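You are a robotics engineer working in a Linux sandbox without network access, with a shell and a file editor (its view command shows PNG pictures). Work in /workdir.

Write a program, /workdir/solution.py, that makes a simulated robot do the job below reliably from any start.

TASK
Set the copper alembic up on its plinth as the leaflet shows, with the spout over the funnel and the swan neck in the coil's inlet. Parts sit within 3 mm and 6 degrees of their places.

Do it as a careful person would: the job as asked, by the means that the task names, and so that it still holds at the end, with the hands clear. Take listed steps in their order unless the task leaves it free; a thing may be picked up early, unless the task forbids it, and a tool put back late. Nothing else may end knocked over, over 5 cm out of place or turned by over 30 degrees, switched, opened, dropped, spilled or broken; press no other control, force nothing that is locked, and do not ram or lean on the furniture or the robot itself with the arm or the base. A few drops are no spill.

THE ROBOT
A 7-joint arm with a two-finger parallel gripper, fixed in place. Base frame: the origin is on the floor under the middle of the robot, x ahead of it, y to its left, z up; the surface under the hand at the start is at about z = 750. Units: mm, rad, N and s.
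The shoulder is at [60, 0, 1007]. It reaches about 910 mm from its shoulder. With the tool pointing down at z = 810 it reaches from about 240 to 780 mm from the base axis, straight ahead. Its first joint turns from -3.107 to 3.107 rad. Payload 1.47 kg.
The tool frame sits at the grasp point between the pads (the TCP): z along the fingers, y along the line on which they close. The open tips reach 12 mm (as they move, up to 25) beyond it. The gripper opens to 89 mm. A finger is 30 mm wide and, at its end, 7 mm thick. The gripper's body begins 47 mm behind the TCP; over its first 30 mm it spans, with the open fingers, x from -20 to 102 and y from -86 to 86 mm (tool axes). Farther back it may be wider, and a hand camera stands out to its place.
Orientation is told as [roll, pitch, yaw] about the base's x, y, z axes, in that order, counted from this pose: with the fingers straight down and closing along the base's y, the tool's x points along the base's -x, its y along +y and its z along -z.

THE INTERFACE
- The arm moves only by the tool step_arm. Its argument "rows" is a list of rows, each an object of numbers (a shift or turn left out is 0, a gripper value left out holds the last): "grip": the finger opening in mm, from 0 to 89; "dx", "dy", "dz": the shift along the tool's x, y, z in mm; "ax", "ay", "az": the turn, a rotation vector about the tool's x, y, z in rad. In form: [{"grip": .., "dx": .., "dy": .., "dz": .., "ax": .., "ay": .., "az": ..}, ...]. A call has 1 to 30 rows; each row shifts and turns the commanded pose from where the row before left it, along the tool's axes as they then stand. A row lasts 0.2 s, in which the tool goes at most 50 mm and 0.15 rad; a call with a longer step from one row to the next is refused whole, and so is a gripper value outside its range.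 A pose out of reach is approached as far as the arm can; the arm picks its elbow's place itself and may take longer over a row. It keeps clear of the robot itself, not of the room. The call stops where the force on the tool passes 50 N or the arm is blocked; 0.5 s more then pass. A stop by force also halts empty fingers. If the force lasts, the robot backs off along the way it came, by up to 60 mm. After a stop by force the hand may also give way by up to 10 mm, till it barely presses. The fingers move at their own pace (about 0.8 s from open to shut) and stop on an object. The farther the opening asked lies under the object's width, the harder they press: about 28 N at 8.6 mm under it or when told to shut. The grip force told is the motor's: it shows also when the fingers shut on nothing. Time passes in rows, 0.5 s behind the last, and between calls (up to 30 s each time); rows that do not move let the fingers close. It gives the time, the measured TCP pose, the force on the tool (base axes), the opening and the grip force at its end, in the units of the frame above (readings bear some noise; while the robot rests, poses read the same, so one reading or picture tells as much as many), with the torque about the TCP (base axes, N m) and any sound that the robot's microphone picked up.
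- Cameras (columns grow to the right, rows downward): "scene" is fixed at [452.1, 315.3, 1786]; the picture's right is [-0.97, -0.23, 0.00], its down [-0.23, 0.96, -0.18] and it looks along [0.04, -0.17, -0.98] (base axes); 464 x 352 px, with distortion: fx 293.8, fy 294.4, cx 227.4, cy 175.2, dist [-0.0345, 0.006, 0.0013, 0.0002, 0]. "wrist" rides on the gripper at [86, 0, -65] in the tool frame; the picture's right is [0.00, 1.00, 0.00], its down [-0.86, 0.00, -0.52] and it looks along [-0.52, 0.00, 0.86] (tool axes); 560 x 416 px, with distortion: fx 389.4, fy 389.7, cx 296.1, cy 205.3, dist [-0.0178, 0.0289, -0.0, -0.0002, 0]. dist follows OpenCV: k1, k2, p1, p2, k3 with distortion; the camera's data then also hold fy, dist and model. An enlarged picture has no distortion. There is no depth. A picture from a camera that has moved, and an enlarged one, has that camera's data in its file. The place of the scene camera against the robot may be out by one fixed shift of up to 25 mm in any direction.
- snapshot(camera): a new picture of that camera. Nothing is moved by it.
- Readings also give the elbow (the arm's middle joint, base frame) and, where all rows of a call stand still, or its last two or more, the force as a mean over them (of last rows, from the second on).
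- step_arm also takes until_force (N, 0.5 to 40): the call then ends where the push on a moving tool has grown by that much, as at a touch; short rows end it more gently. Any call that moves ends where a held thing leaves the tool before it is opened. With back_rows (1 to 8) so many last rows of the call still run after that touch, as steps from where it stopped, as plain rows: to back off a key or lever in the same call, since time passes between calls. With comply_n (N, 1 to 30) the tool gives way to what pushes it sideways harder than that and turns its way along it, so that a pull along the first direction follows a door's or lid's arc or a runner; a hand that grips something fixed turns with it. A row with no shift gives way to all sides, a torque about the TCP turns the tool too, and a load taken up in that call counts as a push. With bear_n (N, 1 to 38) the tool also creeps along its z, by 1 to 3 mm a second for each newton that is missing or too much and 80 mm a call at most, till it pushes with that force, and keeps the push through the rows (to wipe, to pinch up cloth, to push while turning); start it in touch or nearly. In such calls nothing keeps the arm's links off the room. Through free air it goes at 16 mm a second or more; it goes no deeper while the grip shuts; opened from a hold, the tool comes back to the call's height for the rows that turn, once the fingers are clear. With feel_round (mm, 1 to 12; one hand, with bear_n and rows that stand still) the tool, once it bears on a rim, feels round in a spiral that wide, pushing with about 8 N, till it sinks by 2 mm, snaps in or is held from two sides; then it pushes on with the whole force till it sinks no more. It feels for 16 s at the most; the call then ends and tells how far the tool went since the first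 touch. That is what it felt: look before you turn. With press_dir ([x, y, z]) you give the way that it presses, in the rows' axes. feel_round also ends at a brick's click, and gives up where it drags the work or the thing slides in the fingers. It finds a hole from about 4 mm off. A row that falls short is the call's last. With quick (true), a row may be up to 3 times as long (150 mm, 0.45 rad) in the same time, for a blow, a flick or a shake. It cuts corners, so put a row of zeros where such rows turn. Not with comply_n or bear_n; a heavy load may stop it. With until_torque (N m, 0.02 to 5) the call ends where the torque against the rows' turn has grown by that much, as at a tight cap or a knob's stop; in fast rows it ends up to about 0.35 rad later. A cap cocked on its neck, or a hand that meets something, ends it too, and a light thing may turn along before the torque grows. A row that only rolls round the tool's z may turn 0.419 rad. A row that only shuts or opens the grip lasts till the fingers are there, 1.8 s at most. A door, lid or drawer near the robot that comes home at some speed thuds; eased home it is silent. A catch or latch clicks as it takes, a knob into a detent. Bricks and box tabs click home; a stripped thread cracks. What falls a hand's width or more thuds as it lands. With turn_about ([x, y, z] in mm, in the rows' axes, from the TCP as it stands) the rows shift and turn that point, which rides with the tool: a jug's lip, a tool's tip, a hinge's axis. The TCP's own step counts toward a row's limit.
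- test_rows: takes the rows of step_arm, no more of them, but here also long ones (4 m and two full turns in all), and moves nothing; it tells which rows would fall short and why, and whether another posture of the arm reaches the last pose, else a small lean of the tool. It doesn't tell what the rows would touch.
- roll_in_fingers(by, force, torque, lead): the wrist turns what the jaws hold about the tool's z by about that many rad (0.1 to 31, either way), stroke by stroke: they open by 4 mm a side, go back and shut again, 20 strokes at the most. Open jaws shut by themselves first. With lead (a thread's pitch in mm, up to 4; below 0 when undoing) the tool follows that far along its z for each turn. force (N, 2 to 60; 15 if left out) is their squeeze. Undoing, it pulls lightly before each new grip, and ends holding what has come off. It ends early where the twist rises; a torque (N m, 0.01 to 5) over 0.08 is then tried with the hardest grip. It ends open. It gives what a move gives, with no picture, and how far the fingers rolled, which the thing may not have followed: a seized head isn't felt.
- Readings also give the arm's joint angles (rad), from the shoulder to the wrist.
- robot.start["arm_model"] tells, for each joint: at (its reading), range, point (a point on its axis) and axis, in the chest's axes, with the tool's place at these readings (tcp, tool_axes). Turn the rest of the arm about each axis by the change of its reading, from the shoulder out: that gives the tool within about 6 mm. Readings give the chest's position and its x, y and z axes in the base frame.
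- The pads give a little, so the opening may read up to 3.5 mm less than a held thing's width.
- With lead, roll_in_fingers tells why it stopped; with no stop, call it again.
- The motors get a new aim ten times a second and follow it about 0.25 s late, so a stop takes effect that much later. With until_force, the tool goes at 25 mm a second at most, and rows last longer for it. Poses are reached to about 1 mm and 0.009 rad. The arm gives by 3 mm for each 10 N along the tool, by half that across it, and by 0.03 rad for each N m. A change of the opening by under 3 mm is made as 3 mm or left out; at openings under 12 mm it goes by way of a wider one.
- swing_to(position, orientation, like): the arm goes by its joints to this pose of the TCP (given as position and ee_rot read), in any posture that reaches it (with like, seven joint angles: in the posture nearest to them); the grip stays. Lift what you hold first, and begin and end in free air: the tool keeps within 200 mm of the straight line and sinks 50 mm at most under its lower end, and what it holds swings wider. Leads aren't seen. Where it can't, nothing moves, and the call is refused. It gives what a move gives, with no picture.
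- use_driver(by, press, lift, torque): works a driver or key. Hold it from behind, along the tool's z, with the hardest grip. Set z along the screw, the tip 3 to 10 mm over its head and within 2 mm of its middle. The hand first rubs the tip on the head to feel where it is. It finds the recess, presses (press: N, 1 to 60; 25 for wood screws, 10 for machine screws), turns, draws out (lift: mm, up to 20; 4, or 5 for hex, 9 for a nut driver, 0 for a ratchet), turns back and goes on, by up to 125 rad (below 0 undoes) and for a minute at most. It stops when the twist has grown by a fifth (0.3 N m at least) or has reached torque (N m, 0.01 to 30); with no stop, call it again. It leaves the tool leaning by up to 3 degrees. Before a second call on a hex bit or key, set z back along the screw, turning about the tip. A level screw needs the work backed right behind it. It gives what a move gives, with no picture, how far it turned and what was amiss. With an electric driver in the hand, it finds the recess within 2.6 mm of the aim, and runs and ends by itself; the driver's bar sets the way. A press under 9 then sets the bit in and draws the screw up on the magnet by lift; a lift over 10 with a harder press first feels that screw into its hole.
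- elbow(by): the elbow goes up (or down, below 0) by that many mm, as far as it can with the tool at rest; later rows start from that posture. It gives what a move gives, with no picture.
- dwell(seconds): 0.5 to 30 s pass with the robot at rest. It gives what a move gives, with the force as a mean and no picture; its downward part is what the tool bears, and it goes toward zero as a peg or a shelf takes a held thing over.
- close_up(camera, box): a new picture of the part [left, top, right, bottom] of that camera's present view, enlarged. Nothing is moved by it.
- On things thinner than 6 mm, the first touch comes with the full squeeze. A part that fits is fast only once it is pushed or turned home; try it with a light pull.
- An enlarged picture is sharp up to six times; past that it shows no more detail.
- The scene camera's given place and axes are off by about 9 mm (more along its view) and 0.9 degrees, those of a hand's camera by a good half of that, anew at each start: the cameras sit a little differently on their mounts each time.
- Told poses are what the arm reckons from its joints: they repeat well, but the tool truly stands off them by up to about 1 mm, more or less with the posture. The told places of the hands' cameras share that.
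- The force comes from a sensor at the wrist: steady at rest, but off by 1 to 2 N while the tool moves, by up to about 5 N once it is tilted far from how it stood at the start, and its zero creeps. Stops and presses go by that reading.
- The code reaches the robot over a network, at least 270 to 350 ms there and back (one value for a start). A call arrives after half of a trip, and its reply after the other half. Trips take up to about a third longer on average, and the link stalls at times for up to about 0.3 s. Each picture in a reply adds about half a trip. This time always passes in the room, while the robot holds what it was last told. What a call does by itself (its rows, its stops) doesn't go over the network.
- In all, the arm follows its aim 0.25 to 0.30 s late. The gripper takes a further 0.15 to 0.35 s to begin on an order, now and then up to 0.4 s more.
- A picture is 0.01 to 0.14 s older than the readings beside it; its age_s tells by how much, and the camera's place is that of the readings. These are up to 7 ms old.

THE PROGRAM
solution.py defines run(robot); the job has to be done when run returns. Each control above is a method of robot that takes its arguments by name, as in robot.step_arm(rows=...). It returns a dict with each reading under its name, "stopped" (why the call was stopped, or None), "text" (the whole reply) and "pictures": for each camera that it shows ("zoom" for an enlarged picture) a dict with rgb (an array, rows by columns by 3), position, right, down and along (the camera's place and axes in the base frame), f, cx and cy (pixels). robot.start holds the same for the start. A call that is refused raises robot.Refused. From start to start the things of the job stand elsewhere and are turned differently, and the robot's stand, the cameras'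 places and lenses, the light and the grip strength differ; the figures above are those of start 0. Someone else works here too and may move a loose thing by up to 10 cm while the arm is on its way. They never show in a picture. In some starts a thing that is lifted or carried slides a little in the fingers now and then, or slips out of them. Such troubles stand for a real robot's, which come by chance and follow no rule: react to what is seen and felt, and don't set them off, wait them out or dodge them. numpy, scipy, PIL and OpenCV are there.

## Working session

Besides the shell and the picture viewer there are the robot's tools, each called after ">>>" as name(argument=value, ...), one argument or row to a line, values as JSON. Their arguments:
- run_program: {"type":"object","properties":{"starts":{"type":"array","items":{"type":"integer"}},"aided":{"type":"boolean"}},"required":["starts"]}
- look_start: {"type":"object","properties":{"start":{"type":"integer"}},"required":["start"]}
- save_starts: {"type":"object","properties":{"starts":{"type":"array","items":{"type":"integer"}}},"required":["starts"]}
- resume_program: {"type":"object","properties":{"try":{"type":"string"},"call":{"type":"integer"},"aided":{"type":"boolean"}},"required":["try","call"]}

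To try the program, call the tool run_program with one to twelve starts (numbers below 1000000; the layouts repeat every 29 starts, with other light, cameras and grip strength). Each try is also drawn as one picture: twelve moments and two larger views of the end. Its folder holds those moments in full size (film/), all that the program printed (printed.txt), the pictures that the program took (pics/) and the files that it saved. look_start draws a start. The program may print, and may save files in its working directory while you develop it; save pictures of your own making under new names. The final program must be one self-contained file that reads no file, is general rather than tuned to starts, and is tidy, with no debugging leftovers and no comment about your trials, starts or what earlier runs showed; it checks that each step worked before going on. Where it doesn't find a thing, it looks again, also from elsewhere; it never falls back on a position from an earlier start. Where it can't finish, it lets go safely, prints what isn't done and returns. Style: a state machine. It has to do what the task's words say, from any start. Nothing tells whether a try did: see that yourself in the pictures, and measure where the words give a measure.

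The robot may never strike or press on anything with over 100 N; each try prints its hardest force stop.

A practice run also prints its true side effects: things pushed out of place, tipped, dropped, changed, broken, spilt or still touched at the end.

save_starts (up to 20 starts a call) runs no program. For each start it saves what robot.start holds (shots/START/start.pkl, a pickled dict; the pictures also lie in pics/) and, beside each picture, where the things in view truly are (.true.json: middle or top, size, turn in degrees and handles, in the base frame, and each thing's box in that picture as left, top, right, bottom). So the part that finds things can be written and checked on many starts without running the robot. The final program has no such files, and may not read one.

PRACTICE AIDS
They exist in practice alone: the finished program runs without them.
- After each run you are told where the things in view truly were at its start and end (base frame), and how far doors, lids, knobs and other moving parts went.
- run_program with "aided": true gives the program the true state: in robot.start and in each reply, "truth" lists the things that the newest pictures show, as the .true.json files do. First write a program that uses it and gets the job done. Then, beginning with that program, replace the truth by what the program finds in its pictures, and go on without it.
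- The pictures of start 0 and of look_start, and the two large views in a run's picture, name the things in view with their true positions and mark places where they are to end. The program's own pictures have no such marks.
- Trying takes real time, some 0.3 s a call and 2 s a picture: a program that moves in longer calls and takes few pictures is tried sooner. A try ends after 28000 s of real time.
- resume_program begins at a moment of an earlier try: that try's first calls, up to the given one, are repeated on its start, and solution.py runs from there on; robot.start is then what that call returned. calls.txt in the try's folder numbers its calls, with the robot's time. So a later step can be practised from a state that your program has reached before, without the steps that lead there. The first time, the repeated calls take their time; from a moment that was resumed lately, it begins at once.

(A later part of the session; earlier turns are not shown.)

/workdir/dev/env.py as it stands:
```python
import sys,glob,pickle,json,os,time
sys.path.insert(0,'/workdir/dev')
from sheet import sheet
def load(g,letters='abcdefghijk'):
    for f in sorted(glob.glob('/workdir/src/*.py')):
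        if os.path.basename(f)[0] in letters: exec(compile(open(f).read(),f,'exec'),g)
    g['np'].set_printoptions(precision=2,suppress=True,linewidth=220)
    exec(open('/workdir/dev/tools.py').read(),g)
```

```bash
cd /workdir; cat src/a_geometry.py src/d_fitting.py; cat dev/hooks.py dev/ed.py dev/sum.sh
```

```text
import copy
import itertools
from collections import Counter
from contextlib import suppress
from dataclasses import dataclass, replace
from functools import cache, cached_property

import cv2
import numpy as np
from scipy.optimize import linear_sum_assignment
from scipy.sparse.csgraph import dijkstra
from scipy.spatial import ConvexHull, cKDTree
from scipy.spatial.transform import Rotation


# ------------------------------------------------------------------ geometry
# A pose is a 4 x 4 matrix. Lengths are in mm, angles in rad.

X, Y, Z = np.eye(3)


def unit(v):
    v = np.asarray(v, float)
    return v / np.maximum(np.linalg.norm(v, axis=-1, keepdims=True), 1e-12)


def pose(place=(0, 0, 0), axes=np.eye(3)):
    matrix = np.eye(4)
    matrix[:3, :3], matrix[:3, 3] = axes, place
    return matrix


def shift(x, y, z):
    return pose((x, y, z))


def raised(p, height):
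    return shift(0, 0, height) @ p


def turn(vector, about=(0, 0, 0)):
    """The turn by a rotation vector about a point."""
    axes = cv2.Rodrigues(np.asarray(vector, float))[0]
    return pose(about - axes @ about, axes)


def spins(count, axis=Z, about=(0, 0, 0)):
    """Even steps of a full turn about an axis."""
    return np.array([turn(2 * np.pi * k / count * axis, about) for k in range(count)])


def inverse(p):
    return pose(-p[:3, :3].T @ p[:3, 3], p[:3, :3].T)


def apply(p, points):
    return np.asarray(points, float) @ p[:3, :3].T + p[:3, 3]


def nudge(step, about=(0, 0, 0)):
    """The motion by three shifts and a rotation vector."""
    return pose(step[:3]) @ turn(step[3:6], about)


def turn_between(a, b):
    """The rotation vector, in outer axes, that takes pose a to pose b."""
    return Rotation.from_matrix(b[:3, :3] @ a[:3, :3].T).as_rotvec()


def angle_between(a, b):
    return float(np.arccos(np.clip(unit(a) @ unit(b), -1, 1)))


def aligning(a, b):
    """The shortest rotation vector that takes direction a to direction b."""
    axis = np.cross(a, b)
    if np.linalg.norm(axis) < 1e-9:
        axis = np.cross(a, X if abs(a[0]) < 0.9 else Y)
    return unit(axis) * angle_between(a, b)


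def heading(angle):
    return np.array([np.cos(angle), np.sin(angle), 0.0])


def blend(a, b, share):
    axes = turn(share * turn_between(a, b))[:3, :3] @ a[:3, :3]
    return pose(a[:3, 3] + share * (b[:3, 3] - a[:3, 3]), axes)


def spaced(length, spacing):
    """Fractions that split a length into even pieces, at their middles."""
    count = max(1, round(length / spacing))
    return (np.arange(count) + 0.5) / count
# -------------------------------------------------------------- edge fitting


class View:
    """A picture without distortion and the pose of its camera."""

    def __init__(self, picture, mount=np.eye(4)):
        self.f, self.centre = picture["f"], np.array([picture["cx"], picture["cy"]])
        self.rgb = picture["rgb"]
        if "dist" in picture:
            told = np.array([[self.f, 0, self.centre[0]], [0, picture["fy"], self.centre[1]], [0, 0, 1]])
            ideal = told.copy()
            ideal[1, 1] = self.f
            maps = cv2.initUndistortRectifyMap(told, np.array(picture["dist"], float), None, ideal,
                                               self.rgb.shape[1::-1], cv2.CV_32FC1)
            self.rgb = cv2.remap(self.rgb, *maps, cv2.INTER_CUBIC, borderMode=cv2.BORDER_REPLICATE)
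        axes = Rotation.from_matrix(np.c_[picture["right"], picture["down"], picture["along"]])
        self.told = pose(picture["position"], axes.as_matrix())
        self.pose = self.told @ mount
        self.size = np.array(self.rgb.shape[1::-1])
        self.screens = []

    @cached_property
    def tones(self):
        return cv2.GaussianBlur(np.sqrt(self.rgb.astype(np.float32) + 12), (0, 0), 0.8)

    def pixels(self, local):
        return self.centre + self.f * local[..., :2] / np.maximum(local[..., 2:], 1e-3)

    def project(self, points):
        return self.pixels(apply(inverse(self.pose), points))

    def covers(self, pixels, border=2):
        return ((pixels > border) & (pixels < self.size - 1 - border)).all(-1)

    def rays(self, pixels):
        flat = (np.asarray(pixels, float) - self.centre) / self.f
        return np.concatenate([flat, np.ones_like(flat[..., :1])], -1) @ self.pose[:3, :3].T

    def screened(self, points, others=()):
        """Which points the hand or the given (shape, pose) pairs hide."""
        hidden = np.zeros(len(points), bool)
        for shape, place in [*((s, self.pose @ p) for s, p in self.screens), *others]:
            back, live = inverse(place), ~hidden
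            hidden[live] = shape.hides(apply(back, points[live]), apply(back, self.pose[:3, 3]))
        return hidden


def sample(image, pixels):
    pixels = pixels.astype(np.float32)
    return cv2.remap(image, pixels[..., 0], pixels[..., 1], cv2.INTER_LINEAR,
                     borderMode=cv2.BORDER_REPLICATE)


def visible_edges(view, shape, place, spacing, others=()):
    rows = shape.edges(apply(inverse(place), view.pose[:3, 3]), spacing)
    rows = rows[view.covers(view.project(apply(place, rows[:, :3])), 4)]
    return rows[~view.screened(apply(place, rows[:, :3]), others)]


def edginess(view, shape, place, slides):
    """How much of a shape's outline lies on edges of a picture, for each of some small slides."""
    rows, middle = visible_edges(view, shape, place, 2.5), apply(place, shape.middle)
    if not len(rows):
        return 0.0
    points = view.project(apply(place, rows[:, :3]))
    across = unit(view.project(apply(place, rows[:, :3] + 0.1 * rows[:, 3:6])) - points)[:, ::-1] * (1, -1)
    points = points + (view.project(middle + slides) - view.project(middle))[:, None]
    step = ((sample(view.tones, points + across) - sample(view.tones, points - across)) ** 2).sum(-1) / 4
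    return step / (step + Match.FAINT ** 2) @ rows[:, 6] / rows[:, 6].sum()


class Match:
    """The picture's edges that lie within reach of a shape's edges."""

    PEAKS, FAINT = 5, 0.22

    def __init__(self, view, rows, relative, reach):
        self.view, self.points, self.weights = view, rows[:, :3], rows[:, 6]
        local = apply(relative, self.points)
        self.origin = view.pixels(local)
        self.scale = view.f / np.median(local[:, 2])
        along = view.pixels(local + 0.1 * rows[:, 3:6] @ relative[:3, :3].T) - self.origin
        self.weights = self.weights * np.minimum(1, np.linalg.norm(along, axis=1) / (0.07 * self.scale))
        along = unit(along)
        self.across = along[:, ::-1] * (1, -1)
        span = int(np.ceil(reach * self.scale)) + 3
        steps = np.arange(-span, span + 1)
        line = self.origin[:, None] + steps[:, None] * self.across[:, None]
        strips = [sample(view.tones, line + k * along[:, None]) for k in (-1.5, 0, 1.5)]
        tones = sum(strips) / 3
        slope = np.linalg.norm(tones[:, 2:] - tones[:, :-2], axis=-1) / 2
        lengthwise = np.linalg.norm(strips[2] - strips[0], axis=-1)[:, 2:-2] / 3
        left, mid, right = slope[:, :-2], slope[:, 1:-1], slope[:, 2:]
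        offsets = steps[2:-2] + 0.5 * (left - right) / np.minimum(left + right - 2 * mid, -1e-6)
        strength = np.maximum(mid - 1.5 * lengthwise, 0) ** 2
        strength = strength / (strength + self.FAINT ** 2)
        strength *= (mid > left) & (mid >= right) & view.covers(line[:, 2:-2])
        best = np.argsort(-strength * np.exp(-0.5 * (steps[2:-2] / span) ** 2), axis=1)[:, :self.PEAKS]
        self.strength = np.take_along_axis(strength, best, 1)
        self.offsets = np.where(self.strength > 0, np.take_along_axis(offsets, best, 1), 0)

    def travel(self, relative):
        """How far each point has gone across its edge, in pixels."""
        return ((self.view.pixels(apply(relative, self.points)) - self.origin) * self.across).sum(1)

    def pull(self, relative, blur):
        """Each point's wanted move in mm, its weight and its support."""
        miss = (self.offsets - self.travel(relative)[:, None]) / self.scale
        width = max(blur, 0.7 / self.scale)
        votes = self.strength * np.exp(-0.5 * (miss / width) ** 2)
        total = votes.sum(1)
        return ((votes * miss).sum(1) / (total + 1e-9), self.weights * total / (total + 0.3) / width ** 2,
                votes.max(1))


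@dataclass
class Fit:
    values: np.ndarray
    support: float
    count: float
    spread: np.ndarray


def fit_edges(pairs, poses_of, leeway, blurs, spacing, others=()):
    """Find the values at which shapes best lie on the edges of pictures.

    pairs lists (view, shape); poses_of(values) gives a (camera pose, shape
    pose) for each. leeway is each value's prior spread about zero, and blurs
    are the ever finer distances in mm over which edges attract.
    """
    leeway = np.asarray(leeway, float)
    values, normal = np.zeros(len(leeway)), np.diag(leeway ** -2.0)

    def relatives(v):
        return [inverse(camera) @ place for camera, place in poses_of(v)]

    for blur in blurs:
        matches = {}
        for k, ((view, shape), (camera, place)) in enumerate(zip(pairs, poses_of(values))):
            rows = visible_edges(view, shape, view.pose @ inverse(camera) @ place, spacing,
                                 [other for other in others if other[0] is not shape])
            if len(rows) > 5:
                matches[k] = Match(view, rows, inverse(camera) @ place, 3 * blur)
        if not matches:
            return Fit(values, 0.0, 0.0, leeway)
        now = relatives(values)
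        moved = [relatives(values + 1e-4 * e) for e in np.eye(len(values))]
        slopes = {k: np.array([m.travel(r[k]) - m.travel(now[k]) for r in moved]).T / (1e-4 * m.scale)
                  for k, m in matches.items()}
        for _ in range(6):
            normal, force = np.diag(leeway ** -2.0), -values / leeway ** 2
            for k, match in matches.items():
                miss, weight, _ = match.pull(now[k], blur)
                weighted = slopes[k].T * weight * spacing / 8
                normal += weighted @ slopes[k]
                force += weighted @ miss
            values = values + 1.4 * np.linalg.solve(normal, force)
            now = relatives(values)
    count = sum(m.weights.sum() for m in matches.values())
    support = sum(m.weights @ m.pull(now[k], blurs[-1])[2] for k, m in matches.items())
    return Fit(values, support / count, count * spacing, np.sqrt(np.diag(np.linalg.inv(normal))))


def fit_pose(views, shape, guess, leeway, blurs, spacing=1.5, others=(), about=None):
    """Refine a pose; leeway holds three shifts and three turns in outer axes, about the middle or a point."""
    about = apply(guess, shape.middle) if about is None else about

    def poses_of(values):
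        place = nudge(values, about) @ guess
        return [(view.pose, place) for view in views]

    fit = fit_edges([(view, shape) for view in views], poses_of, leeway, blurs, spacing, others)
    return nudge(fit.values, about) @ guess, fit


def fit_group(views, things, about, others):
    """The small shift and level turn about a point that brings (shape, pose) pairs onto the pictures' edges."""
    def motion(values):
        return nudge([*values[:3], 0, 0, values[3]], about)

    def poses_of(values):
        moved = motion(values)
        return [(view.pose, moved @ place) for view in views for _, place in things]

    fit = fit_edges([(view, shape) for view in views for shape, _ in things], poses_of, (1, 1, 0.6, 0.002),
                    (1.5, 0.8, 0.4), 2.0, others)
    return motion(fit.values), fit


def fit_spoke(view, place):
    """Turn the coil about its axis till its spoke lies on a bright streak of a picture."""
    places = place @ spins(360)
    red = sample(view.tones, view.project([apply(turned, SPOKE) for turned in places]))[..., 0].mean(1)
    streak = 2 * red - np.roll(red, 25) - np.roll(red, -25)
    return places[sum(np.roll(streak, k) for k in range(-5, 6)).argmax()]


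def fit_spout(views, place):
    """Turn the bucket about its axis till its spout lies on a yellow streak between two edges."""
    places, scores = place @ spins(180), 0
    for view in views:
        pixels = view.project([apply(turned, SPOUT.solids[0].stations(1.5)[0][3:20]) for turned in places])
        yellow = np.log(sample(view.tones, pixels)) @ (0, 1, -1)
        streak = (yellow - np.maximum(np.roll(yellow, 6, 0), np.roll(yellow, -6, 0))).mean(1)
        edges = np.hstack([edginess(view, SPOUT, turned, np.zeros((1, 3))) for turned in places])
        scores += np.maximum(streak, 0) * edges ** 2
    return places[scores.argmax()]


def facing(dial, eye):
    """The cosine of the angle between a dial's axis and the way to an eye."""
    return dial[:3, 2] @ unit(eye - dial[:3, 3])


def tick_contrast(view, dial):
    """How strongly the dial's sixteenths of a turn are marked on the side that a picture shows."""
    angles, depth = np.linspace(-2.3, 2.3, 120), 6.2 * np.sign(facing(dial, view.pose[:3, 3]))
    rings = [np.c_[r * np.sin(angles), r * np.cos(angles), 0 * angles + depth] for r in (9.5, 10.5, 11.5)]
    tones = sample(view.tones, view.project(apply(dial, rings))).mean(-1)
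    ripple = (tones / tones.mean() - 1) * np.hanning(len(angles))
    return np.abs(ripple @ np.exp(16j * angles)).max() / len(angles)
# ---- development hooks (never part of the final program)
import time as _time, pickle as _pickle, os as _os, traceback as _tb, sys as _sys
np.set_printoptions(precision=2, suppress=True, linewidth=220)
_LOG=open('log.txt','w'); _T0=_time.process_time(); _N=[0]; _JOB=[None]; _VIEWS=[]; _FITS=[]
def _log(*a):
    j=_JOB[0]; t=j.arm.reading['time_s'] if j else 0
    _LOG.write(f"{t:6.1f} #{_N[0]} "+' '.join(map(str,a))+'\n');_LOG.flush()
def _name(shape):
    for n,p in PARTS.items():
        if p.shape is shape: return n
    return {id(PLINTH):'plinth',id(HOLDERS):'holders',id(LEAFLET):'leaflet'}.get(id(shape),'?')
_look=Arm.look
def _look2(self):
    v=_look(self); v.number=len(_VIEWS); _VIEWS.append((cv2.imencode('.jpg',v.rgb,[cv2.IMWRITE_JPEG_QUALITY,97])[1],v.f,v.centre,v.told)); return v
_NAMES={'spirit burner':'burner','copper boiler':'boiler','copper column':'column','petal sieve':'sieve','onion helmet':'helmet','cooler pedestal':'pedestal','receiver phial':'phial','phial funnel':'funnel','cooling bucket':'bucket','cooling coil':'coil','swan neck pipe':'swan neck','dial thermometer':'thermometer'}
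_TRUE={}
def _truth(r):
    t=r.get('truth') or []
    if isinstance(t,dict): t=[x for v in t.values() for x in v]
    j=_JOB[0]
    for x in t:
        n=_NAMES.get(x['name'],x['name']);c=np.array(x.get('centre') or x.get('top'),float)
        mine=j and j.part and j.part.name==n and j.grasped is not None
        if n in _TRUE and not mine and not _TRUE[n][3] and (np.linalg.norm(c-_TRUE[n][0])>2.5 or abs((x.get('tilt') or 0)-_TRUE[n][2])>4):
            _log(f"   MOVED {n} {_TRUE[n][0]} y{_TRUE[n][1]} t{_TRUE[n][2]} -> {c} y{x.get('yaw')} t{x.get('tilt')} (last seen {_TRUE[n][4]:.0f}) tcp{np.array(j.arm.reading['position'])}")
        _TRUE[n]=(c,x.get('yaw'),x.get('tilt') or 0,mine,j.arm.reading['time_s'] if j else 0)
class _Spy:
    def __init__(s,robot): s.r=robot; s.n=0; _truth(robot.start)
    def __getattr__(s,k):
        f=getattr(s.r,k)
        if k in('start','Refused'): return f
        def call(**a):
            r=f(**a); s.n+=1; _N[0]=s.n
            if k=='snapshot': _truth(r)
            for w in ('thud','click','crack','sound'):
                if w in r['text']: _log('   SOUND',r['text'][max(0,r['text'].index(w)-60):][:160].replace('\n',' | ')); break
            return r
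        return call
def _terr(n,pl):
    if n not in _TRUE or pl is None: return ''
    c,y,t=_TRUE[n][:3]
    return f"truth{c} y{y} t{t} err{apply(pl,PARTS[n].shape.middle)-c} myyaw{np.degrees(np.arctan2(pl[1,0],pl[0,0])):.0f} mytilt{np.degrees(angle_between(pl[:3,2],Z)):.0f}"
_print=print
def print(*a,**k):
    if 'file' not in k: _log('   PRINT',*a)
    _print(*a,**k)
_tc=tick_contrast
def tick_contrast(v,d):
    r=_tc(v,d);_log(f"   ticks v{v.number} {1000*r:.1f} cos {facing(d,v.pose[:3,3]):.2f}");return r
_find=Survey.find
def _find2(self,parts,st):
    r=_find(self,parts,st);_log('   found',[v.number for v in self.views],[(s.part.name,round(float(s.score),2),'?'*s.doubtful) for s in r] if len(parts)>1 else [(s.part.name,round(float(s.score),2),s.middle,_terr(s.part.name,s.place)) for s in r]);return r
Survey.find=_find2
Arm.look=_look2
_fit=fit_pose
def fit_pose(views,shape,guess,leeway,blurs,spacing=1.5,others=(),about=None):
    place,fit=_fit(views,shape,guess,leeway,blurs,spacing,others,about)
    f=_sys._getframe(1); chain=[]
    while f and len(chain)<4: chain.append(f.f_code.co_name); f=f.f_back
    if not {'judge','<lambda>','spot_plinth'}&set(chain) and spacing!=3.0:
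        k=len(_FITS)
        _FITS.append(dict(chain=chain,name=_name(shape),guess=guess,place=place,leeway=leeway,blurs=blurs,about=about,support=fit.support,
            views=[(v.number,v.pose,[(_name(s) if isinstance(s,Shape) else float(2*s.blocks[0,0,1]),p) for s,p in v.screens]) for v in views],others=[(_name(s),p) for s,p in others]))
        _log(f"   fit{k} {[c for c in chain if c not in('refit','fitted','<listcomp>')][0]:16s}{_name(shape):11s} v{[v.number for v in views]} sup {fit.support:.2f} n {fit.count:4.0f} d{fit.values[:3]} r{np.degrees(fit.values[3:])}")
    return place,fit
_feel=Arm.feel
def _feel2(self,tool,force,stride=1.0):
    f0=np.array(self.reading['ft_force']);t0=np.array(self.reading['torque'])
    r=_feel(self,tool,force,stride)
    _log(f"   feel touched={r} left{tool_of(self.reading)[:3,3]-tool[:3,3]} df{np.array(self.reading['ft_force'])-f0} {'' if not r or 'as much as was asked' in self.reading['stopped'] else self.reading['stopped']}")
    return r
Arm.feel=_feel2
_step=Arm.step
def _step2(self,poses,**o):
    r=_step(self,poses,**o)
    if not r and not o: _log('   STOP',self.reading['text'][:400])
    return r
Arm.step=_step2
_grip=Arm.grip
def _grip2(self,o):
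    before=self.opening;z=self.reading['position'][2];_grip(self,o)
    if o==0 or before==0: _log(f"   grip {o} gap {self.gap} force {self.reading['gripper_force']} f{np.array(self.reading['ft_force'])} dz {self.reading['position'][2]-z:.1f} q{np.array(self.reading['joint angles'])}")
Arm.grip=_grip2
_sw=Arm.swing
def _sw2(self,tool):
    t0=self.reading['time_s'];q0=np.array(self.reading['joint angles']);_sw(self,tool);q=np.array(self.reading['joint angles'])
    dq=q-solve_arm(tool)[0][0];e=self.aim[:3,3]-tool[:3,3]
    if _VERBOSE or np.abs(dq).max()>.15 or np.linalg.norm(e)>3 or self.reading['stopped']: _log(f"   swing {self.reading['time_s']-t0:.1f}s move {np.abs(q-q0).max():.2f} dq{dq} e{e} {self.reading['stopped']}")
Arm.swing=_sw2
_VERBOSE=False
_lal=Job.look_at_load; _INH=[None]
def _lal2(self,leeway,**k):
    try: return _lal(self,leeway,**k)
    finally:
        n=self.part.name
        if n in _TRUE and self.grasped is not None:
            c,y,t=_TRUE[n][:3];pl=self.arm.aim@self.grasped;loc=apply(inverse(self.arm.aim),c)
            e=apply(inverse(self.arm.aim),apply(pl,self.part.shape.middle))-loc;mt=np.degrees(angle_between(pl[:3,2],Z))
            if _INH[0] and _INH[0][0] is self.transfer.source and np.linalg.norm(loc-_INH[0][1])>2: _log(f"   SLID {n} in tool frame {loc-_INH[0][1]} down={-self.arm.aim[2,:3]} gap {self.arm.gap} truth{c} t{t}")
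            _INH[0]=(self.transfer.source,loc)
            if np.linalg.norm(e)>2.2 or abs(mt-t)>2: _log(f"   LOADERR {n} e(tool){e} tilt mine {mt:.1f} true {t}")
Job.look_at_load=_lal2
_fg=fit_group
def fit_group(views,things,about,others):
    m,fit=_fg(views,things,about,others);k=len(_FITS)
    _FITS.append(dict(chain=['group'],name=[_name(s) for s,_ in things],place=[m@p for _,p in things],guess=[p for _,p in things],about=about,support=fit.support,
            views=[(v.number,v.pose,[(_name(s) if isinstance(s,Shape) else float(2*s.blocks[0,0,1]),p) for s,p in v.screens]) for v in views],others=[(_name(s),p) for s,p in others]))
    _log(f"   fit{k} group {len(things)} v{[v.number for v in views]} sup {fit.support:.2f} n {fit.count:4.0f} d{fit.values[:3]} r{np.degrees(fit.values[3]):.2f} sd{fit.spread[:3]}")
    return m,fit
def _wrap(name):
    fn=getattr(Job,name)
    def state(self,*a):
        _JOB[0]=self; name=='choose' or _log(name.upper(),self.part.name if self.part else '')
        try: r=fn(self,*a)
        except Exception as e:
            _log('   !!',repr(e)); raise
        t=self.transfer
        if r and r.__name__=='grasp':
            lean=lambda p:round(np.degrees(angle_between((p@t.hold)[:3,2],-Z)))
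            _log(f"   plan cost {t.cost:.1f} w{t.width} lean {lean(t.source)}>{lean(t.target)} src{t.source[:3,3]} tilt {np.degrees(angle_between(t.source[:3,2],Z)):.0f} dst{t.target[:3,3]} tcp{t.hold[:3,3]}")
        if name=='inspect': _log('   seen',_terr(self.part.name,self.scene.places.get(self.part.name)))
        if name=='check':
            p=self.part;pl=self.scene.places.get(p.name)
            if pl is not None: _log(f"   placed off{apply(inverse(self.scene.seat(p)),pl[:3,3])} misfit{np.array(misfit(p,pl,self.scene.seat(p)))*(1,1,57.3)}",_terr(p.name,pl))
        if name=='survey':
            _log('   mount',self.arm.mount[:3,3],'plinth',self.scene.plinth[:3,3],'missing',[n for n in PARTS if n not in self.scene.places],self.awkward)
        return r
    state.__name__=name; setattr(Job,name,state)
for _n in 'find_plinth survey search choose inspect grasp carry insert release check recover make_room review finish give_up'.split():
    if hasattr(Job,_n): _wrap(_n)
_run=run
def run(robot):
    try: _run(_Spy(robot))
    except Exception:
        _log(_tb.format_exc()); _print(_tb.format_exc()[-150:])
    j=_JOB[0]
    _pickle.dump(dict(views=_VIEWS,fits=_FITS,mount=j.arm.mount,
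        scene=j.scene and (j.scene.board,j.scene.plinth,j.scene.leaflet,j.scene.places)),open('out.pkl','wb'))
    _log('END cpu',round(_time.process_time()-_T0),'rss',__import__('resource').getrusage(0).ru_maxrss//1024)
    if _TRUE and j.scene:
        pc,py=_TRUE['walnut plinth'][:2];P=pose((pc[0],pc[1],773))@turn(np.radians(py)*Z);out=[]
        for n,p in PARTS.items():
            c,y,t=_TRUE[n][:3];m=p.shape.middle*(0,0,1) if p.folds>1 or n in('coil','thermometer') else p.shape.middle
            d=np.linalg.norm(c-apply(P@p.seat,m));a=0 if p.folds==24 else (y-py+180/p.folds)%(360/p.folds)-180/p.folds
            out.append(f"{n[:4]} {d:.1f}"+(f"/{a:.0f}" if p.folds<24 else '')+(f" t{t}" if t>1 else ''))
        _log('FINAL',' '.join(out))
def sub(f,a,b,n=1):
    f=f if '/' in f else __import__('glob').glob(f'/workdir/src/{f}_*.py')[0]
    s=open(f).read(); assert s.count(a)>=1,(f,a); open(f,'w').write(s.replace(a,b) if n==0 else s.replace(a,b,n))
def between(f,a,b,new):
    """replace from the start of a up to (not including) b"""
    f=f if '/' in f else __import__('glob').glob(f'/workdir/src/{f}_*.py')[0]
    s=open(f).read(); i=s.index(a); j=s.index(b,i+1) if b else len(s); open(f,'w').write(s[:i]+new+s[j:])
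#!/bin/sh
# sh dev/sum.sh RUNNO
for d in /workdir/runs/$1_start*; do echo "== $(basename $d)"; grep "DROP\|MOVED\|SOUND\|PRINT\|SLID\|LOADERR\|FINAL\|STOP\|Error" $d/log.txt | grep -v "alembic is set" | cut -c1-${2:-190} | head -${3:-14}; done
```

```bash
cd /workdir; cat /tmp/th.py; cat /tmp/b.py; cat dev/t_fallen.py; nproc; free -g
```

```text
import sys; sys.path.insert(0,'/workdir/dev')
from show import *
import re
for run in sys.argv[1:]:
    O=loadrun(run); txt=open(glob.glob(f'/workdir/runs/{run}*/log.txt')[0]).read().splitlines()
    g=None;c=0
    for i,l in enumerate(txt):
        if 'GRASP thermo' in l: g=None; print('--',run)
        m=re.search(r'fit(\d+) look_at_load    thermo',l)
        if not m: continue
        c+=1
        if c>10: break
        k=int(m.group(1));F=O['fits'][k];v=fitviews(O,k)
        if g is None: g=F['guess'];g0=g
        tr=[re.search(r'tilt mine (\S+) true (\S+)',x) for x in txt[i:i+8] if 'LOADERR' in x and x.split()[1]==l.split()[1]]
        lw=np.maximum(F['leeway'],(0,0,0,.04,0,.04));oth=[(SH[s],p) for s,p in F['others'] if s in SH]
        g1,fit=fit_pose(v,SH['thermometer'],g,lw,F['blurs'],1.5,oth,F['about'])
        alt=[fit_pose(v,SH['thermometer'],nudge((0,0,0,r,0,0),F['about'])@g,lw,(1.2,.6,.35),1.5,oth,F['about']) for r in (-.25,-.13,.13,.25)]
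        g=g1
        print(k,'old %.2f new %.2f'%(F['support'],fit.support),np.degrees(turn_between(g0,g)).round(1),'alt',[(round(float(f.support),2),round(float(np.degrees(turn_between(g0,p))[0]))) for p,f in alt],'true',tr and tr[0].group(2))
    if run.endswith('227'):
        sheet([overlay(fitviews(O,k)[0],SH['thermometer'],O['fits'][k]['place'])[150:400,180:420] for k in (231,232,239)]+[fitviews(O,k)[0].rgb[150:400,180:420] for k in (231,232,239)],3,'view/a.png',2,list('abcdef'))
import sys; sys.path.insert(0,'/workdir/dev')
from env import *; load(globals(),'abcdefghijk')
O=pickle.load(open('/workdir/runs/024_start206/out.pkl','rb'));b,p,l,pl=O['scene'];S=Scene(b,p);S.leaflet=l;S.places=pl
part=PARTS['burner'];print(apply(inverse(b),pl['burner'][:3,3]),pl['burner'],apply(inverse(b),l[:3,3]))
for spare in (False,True):
    H=all_holds('burner',spare);R=S.source(H);print('finite',np.isfinite(R.best).sum(),len(R.best))
    ok=[]
    for k in np.argsort(R.best+H.costs)[:3000]:
        if not np.isfinite(R.best[k]): break
        H.confirm(k)
        while not R.confirm(k) and np.isfinite(R.best[k]): pass
        if np.isfinite(R.best[k]+H.costs[k]): ok.append(k)
    print(len(ok),[(round(np.degrees(angle_between(H.tools[k][:3,2],-Z))),round(np.degrees(angle_between((R.spun(k)@H.tools[k])[:3,2],-Z)))) for k in ok][:40])
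    st=S.stages(H,S.space(part));print(len(st),[(np.round(r.places[0][2,2],2),np.round(r.final.places[0][2,2],2),np.isfinite(r.best[ok]).sum()) for r in st])
    break
"""python dev/t_fallen.py SEED COUNT [part...]: can a fallen part be brought to its seat?"""
import sys; sys.path.insert(0,'/workdir/dev')
from env import *; load(globals(),'abcdefghijk')
L=pickle.load(open('dev/layouts.pkl','rb'))
rng=np.random.default_rng(int(sys.argv[1]));N=int(sys.argv[2]);names=[n for n in PARTS if n[:4] in sys.argv[3:]] or list(PARTS)
def lean(t): return int(round(np.degrees(angle_between(t[:3,2],-Z))))
def diag(S,part):
    h=all_holds(part.name,True);r=S.source(h)
    while True:
        c=h.costs+r.best;k=c.argmin()
        if c[k]==np.inf: return ' no hold'
        if h.confirm(k) and r.confirm(k): return f" hold w{h.widths[k]:.0f}"
cases=[]
for n in names:
    part=PARTS[n]
    for i in range(N):
        k=int(rng.integers(29));board,places=L[k]
        S=Scene(board,board);S.places=dict(places);S.leaflet=board@shift(150,200,TABLE_Z);S=S.when_due(part)
        src=apply(inverse(board),places[n][:3,3]);sp=S.space(part)
        for _ in range(200):
            tilt=rng.choice([np.pi/2]*4+[np.pi]*(n[:4] in 'colu buck boil pede')+[0] if part.stands else [np.pi/2,-np.pi/2]+[np.pi]*(not part.flat))
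            t=rocked(part.shape,turn(rng.uniform(0,6.3)*Z)@turn(tilt*X)@turn((0 if part.flat else rng.uniform(0,6.3))*Z))
            u=rng.uniform(0,1);spot=apply(board,(src*(1-u)+part.seat[:3,3]*u+rng.normal(0,45,3))*(1,1,0))
            pl=settled(board,part.shape,pose(spot-apply(t,part.shape.middle))@t)
            loc=apply(inverse(board),spot);m=apply(inverse(board)@pl,part.shape.skin)
            on=(np.abs(m[:,:2])<(140,50)).all(1)
            if loc[1]>-235 and abs(loc[0])<410 and not 0<on.mean()<.7 and part.shape.distance(apply(inverse(pl),sp.cloud[len(sp.rim):])).min()>-.5: break
        S.places[n]=pl;line=[];t0=time.time();ok=False
        for it in range(5):
            t=S.plan(part)
            if t is None and (b:=S.blocker(part)) and (e:=S.plan_ahead(b)): S.places[b.name]=e.target;line.append('aside '+b.name);continue
            if t is None: line.append('NONE'+diag(S,part));break
            S.places[n]=t.goal.final.places[0] if t.goal.final is not t.goal else t.target;line.append(f"{t.cost:.1f} w{t.width:.0f} {lean(t.source@t.hold)}>{lean(t.target@t.hold)}")
            if S.seated(part): ok=True;break
        print('ok  ' if ok else 'FAIL',n[:4],f"L{k} x{board[0,3]:.0f}",loc[:2].round(),f"z{m[:,2].min():.0f} tilt{np.degrees(angle_between(pl[:3,2],Z)):.0f} {time.time()-t0:.0f}s",'|'.join(line),flush=True)
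        if not ok: cases.append((k,n,pl));pickle.dump(cases,open(f'/tmp/fallen_{sys.argv[1]}.pkl','wb'))
2
               total        used        free      shared  buff/cache   available
Mem:               3           0           2           0           0           3
Swap:              0           0           0
```

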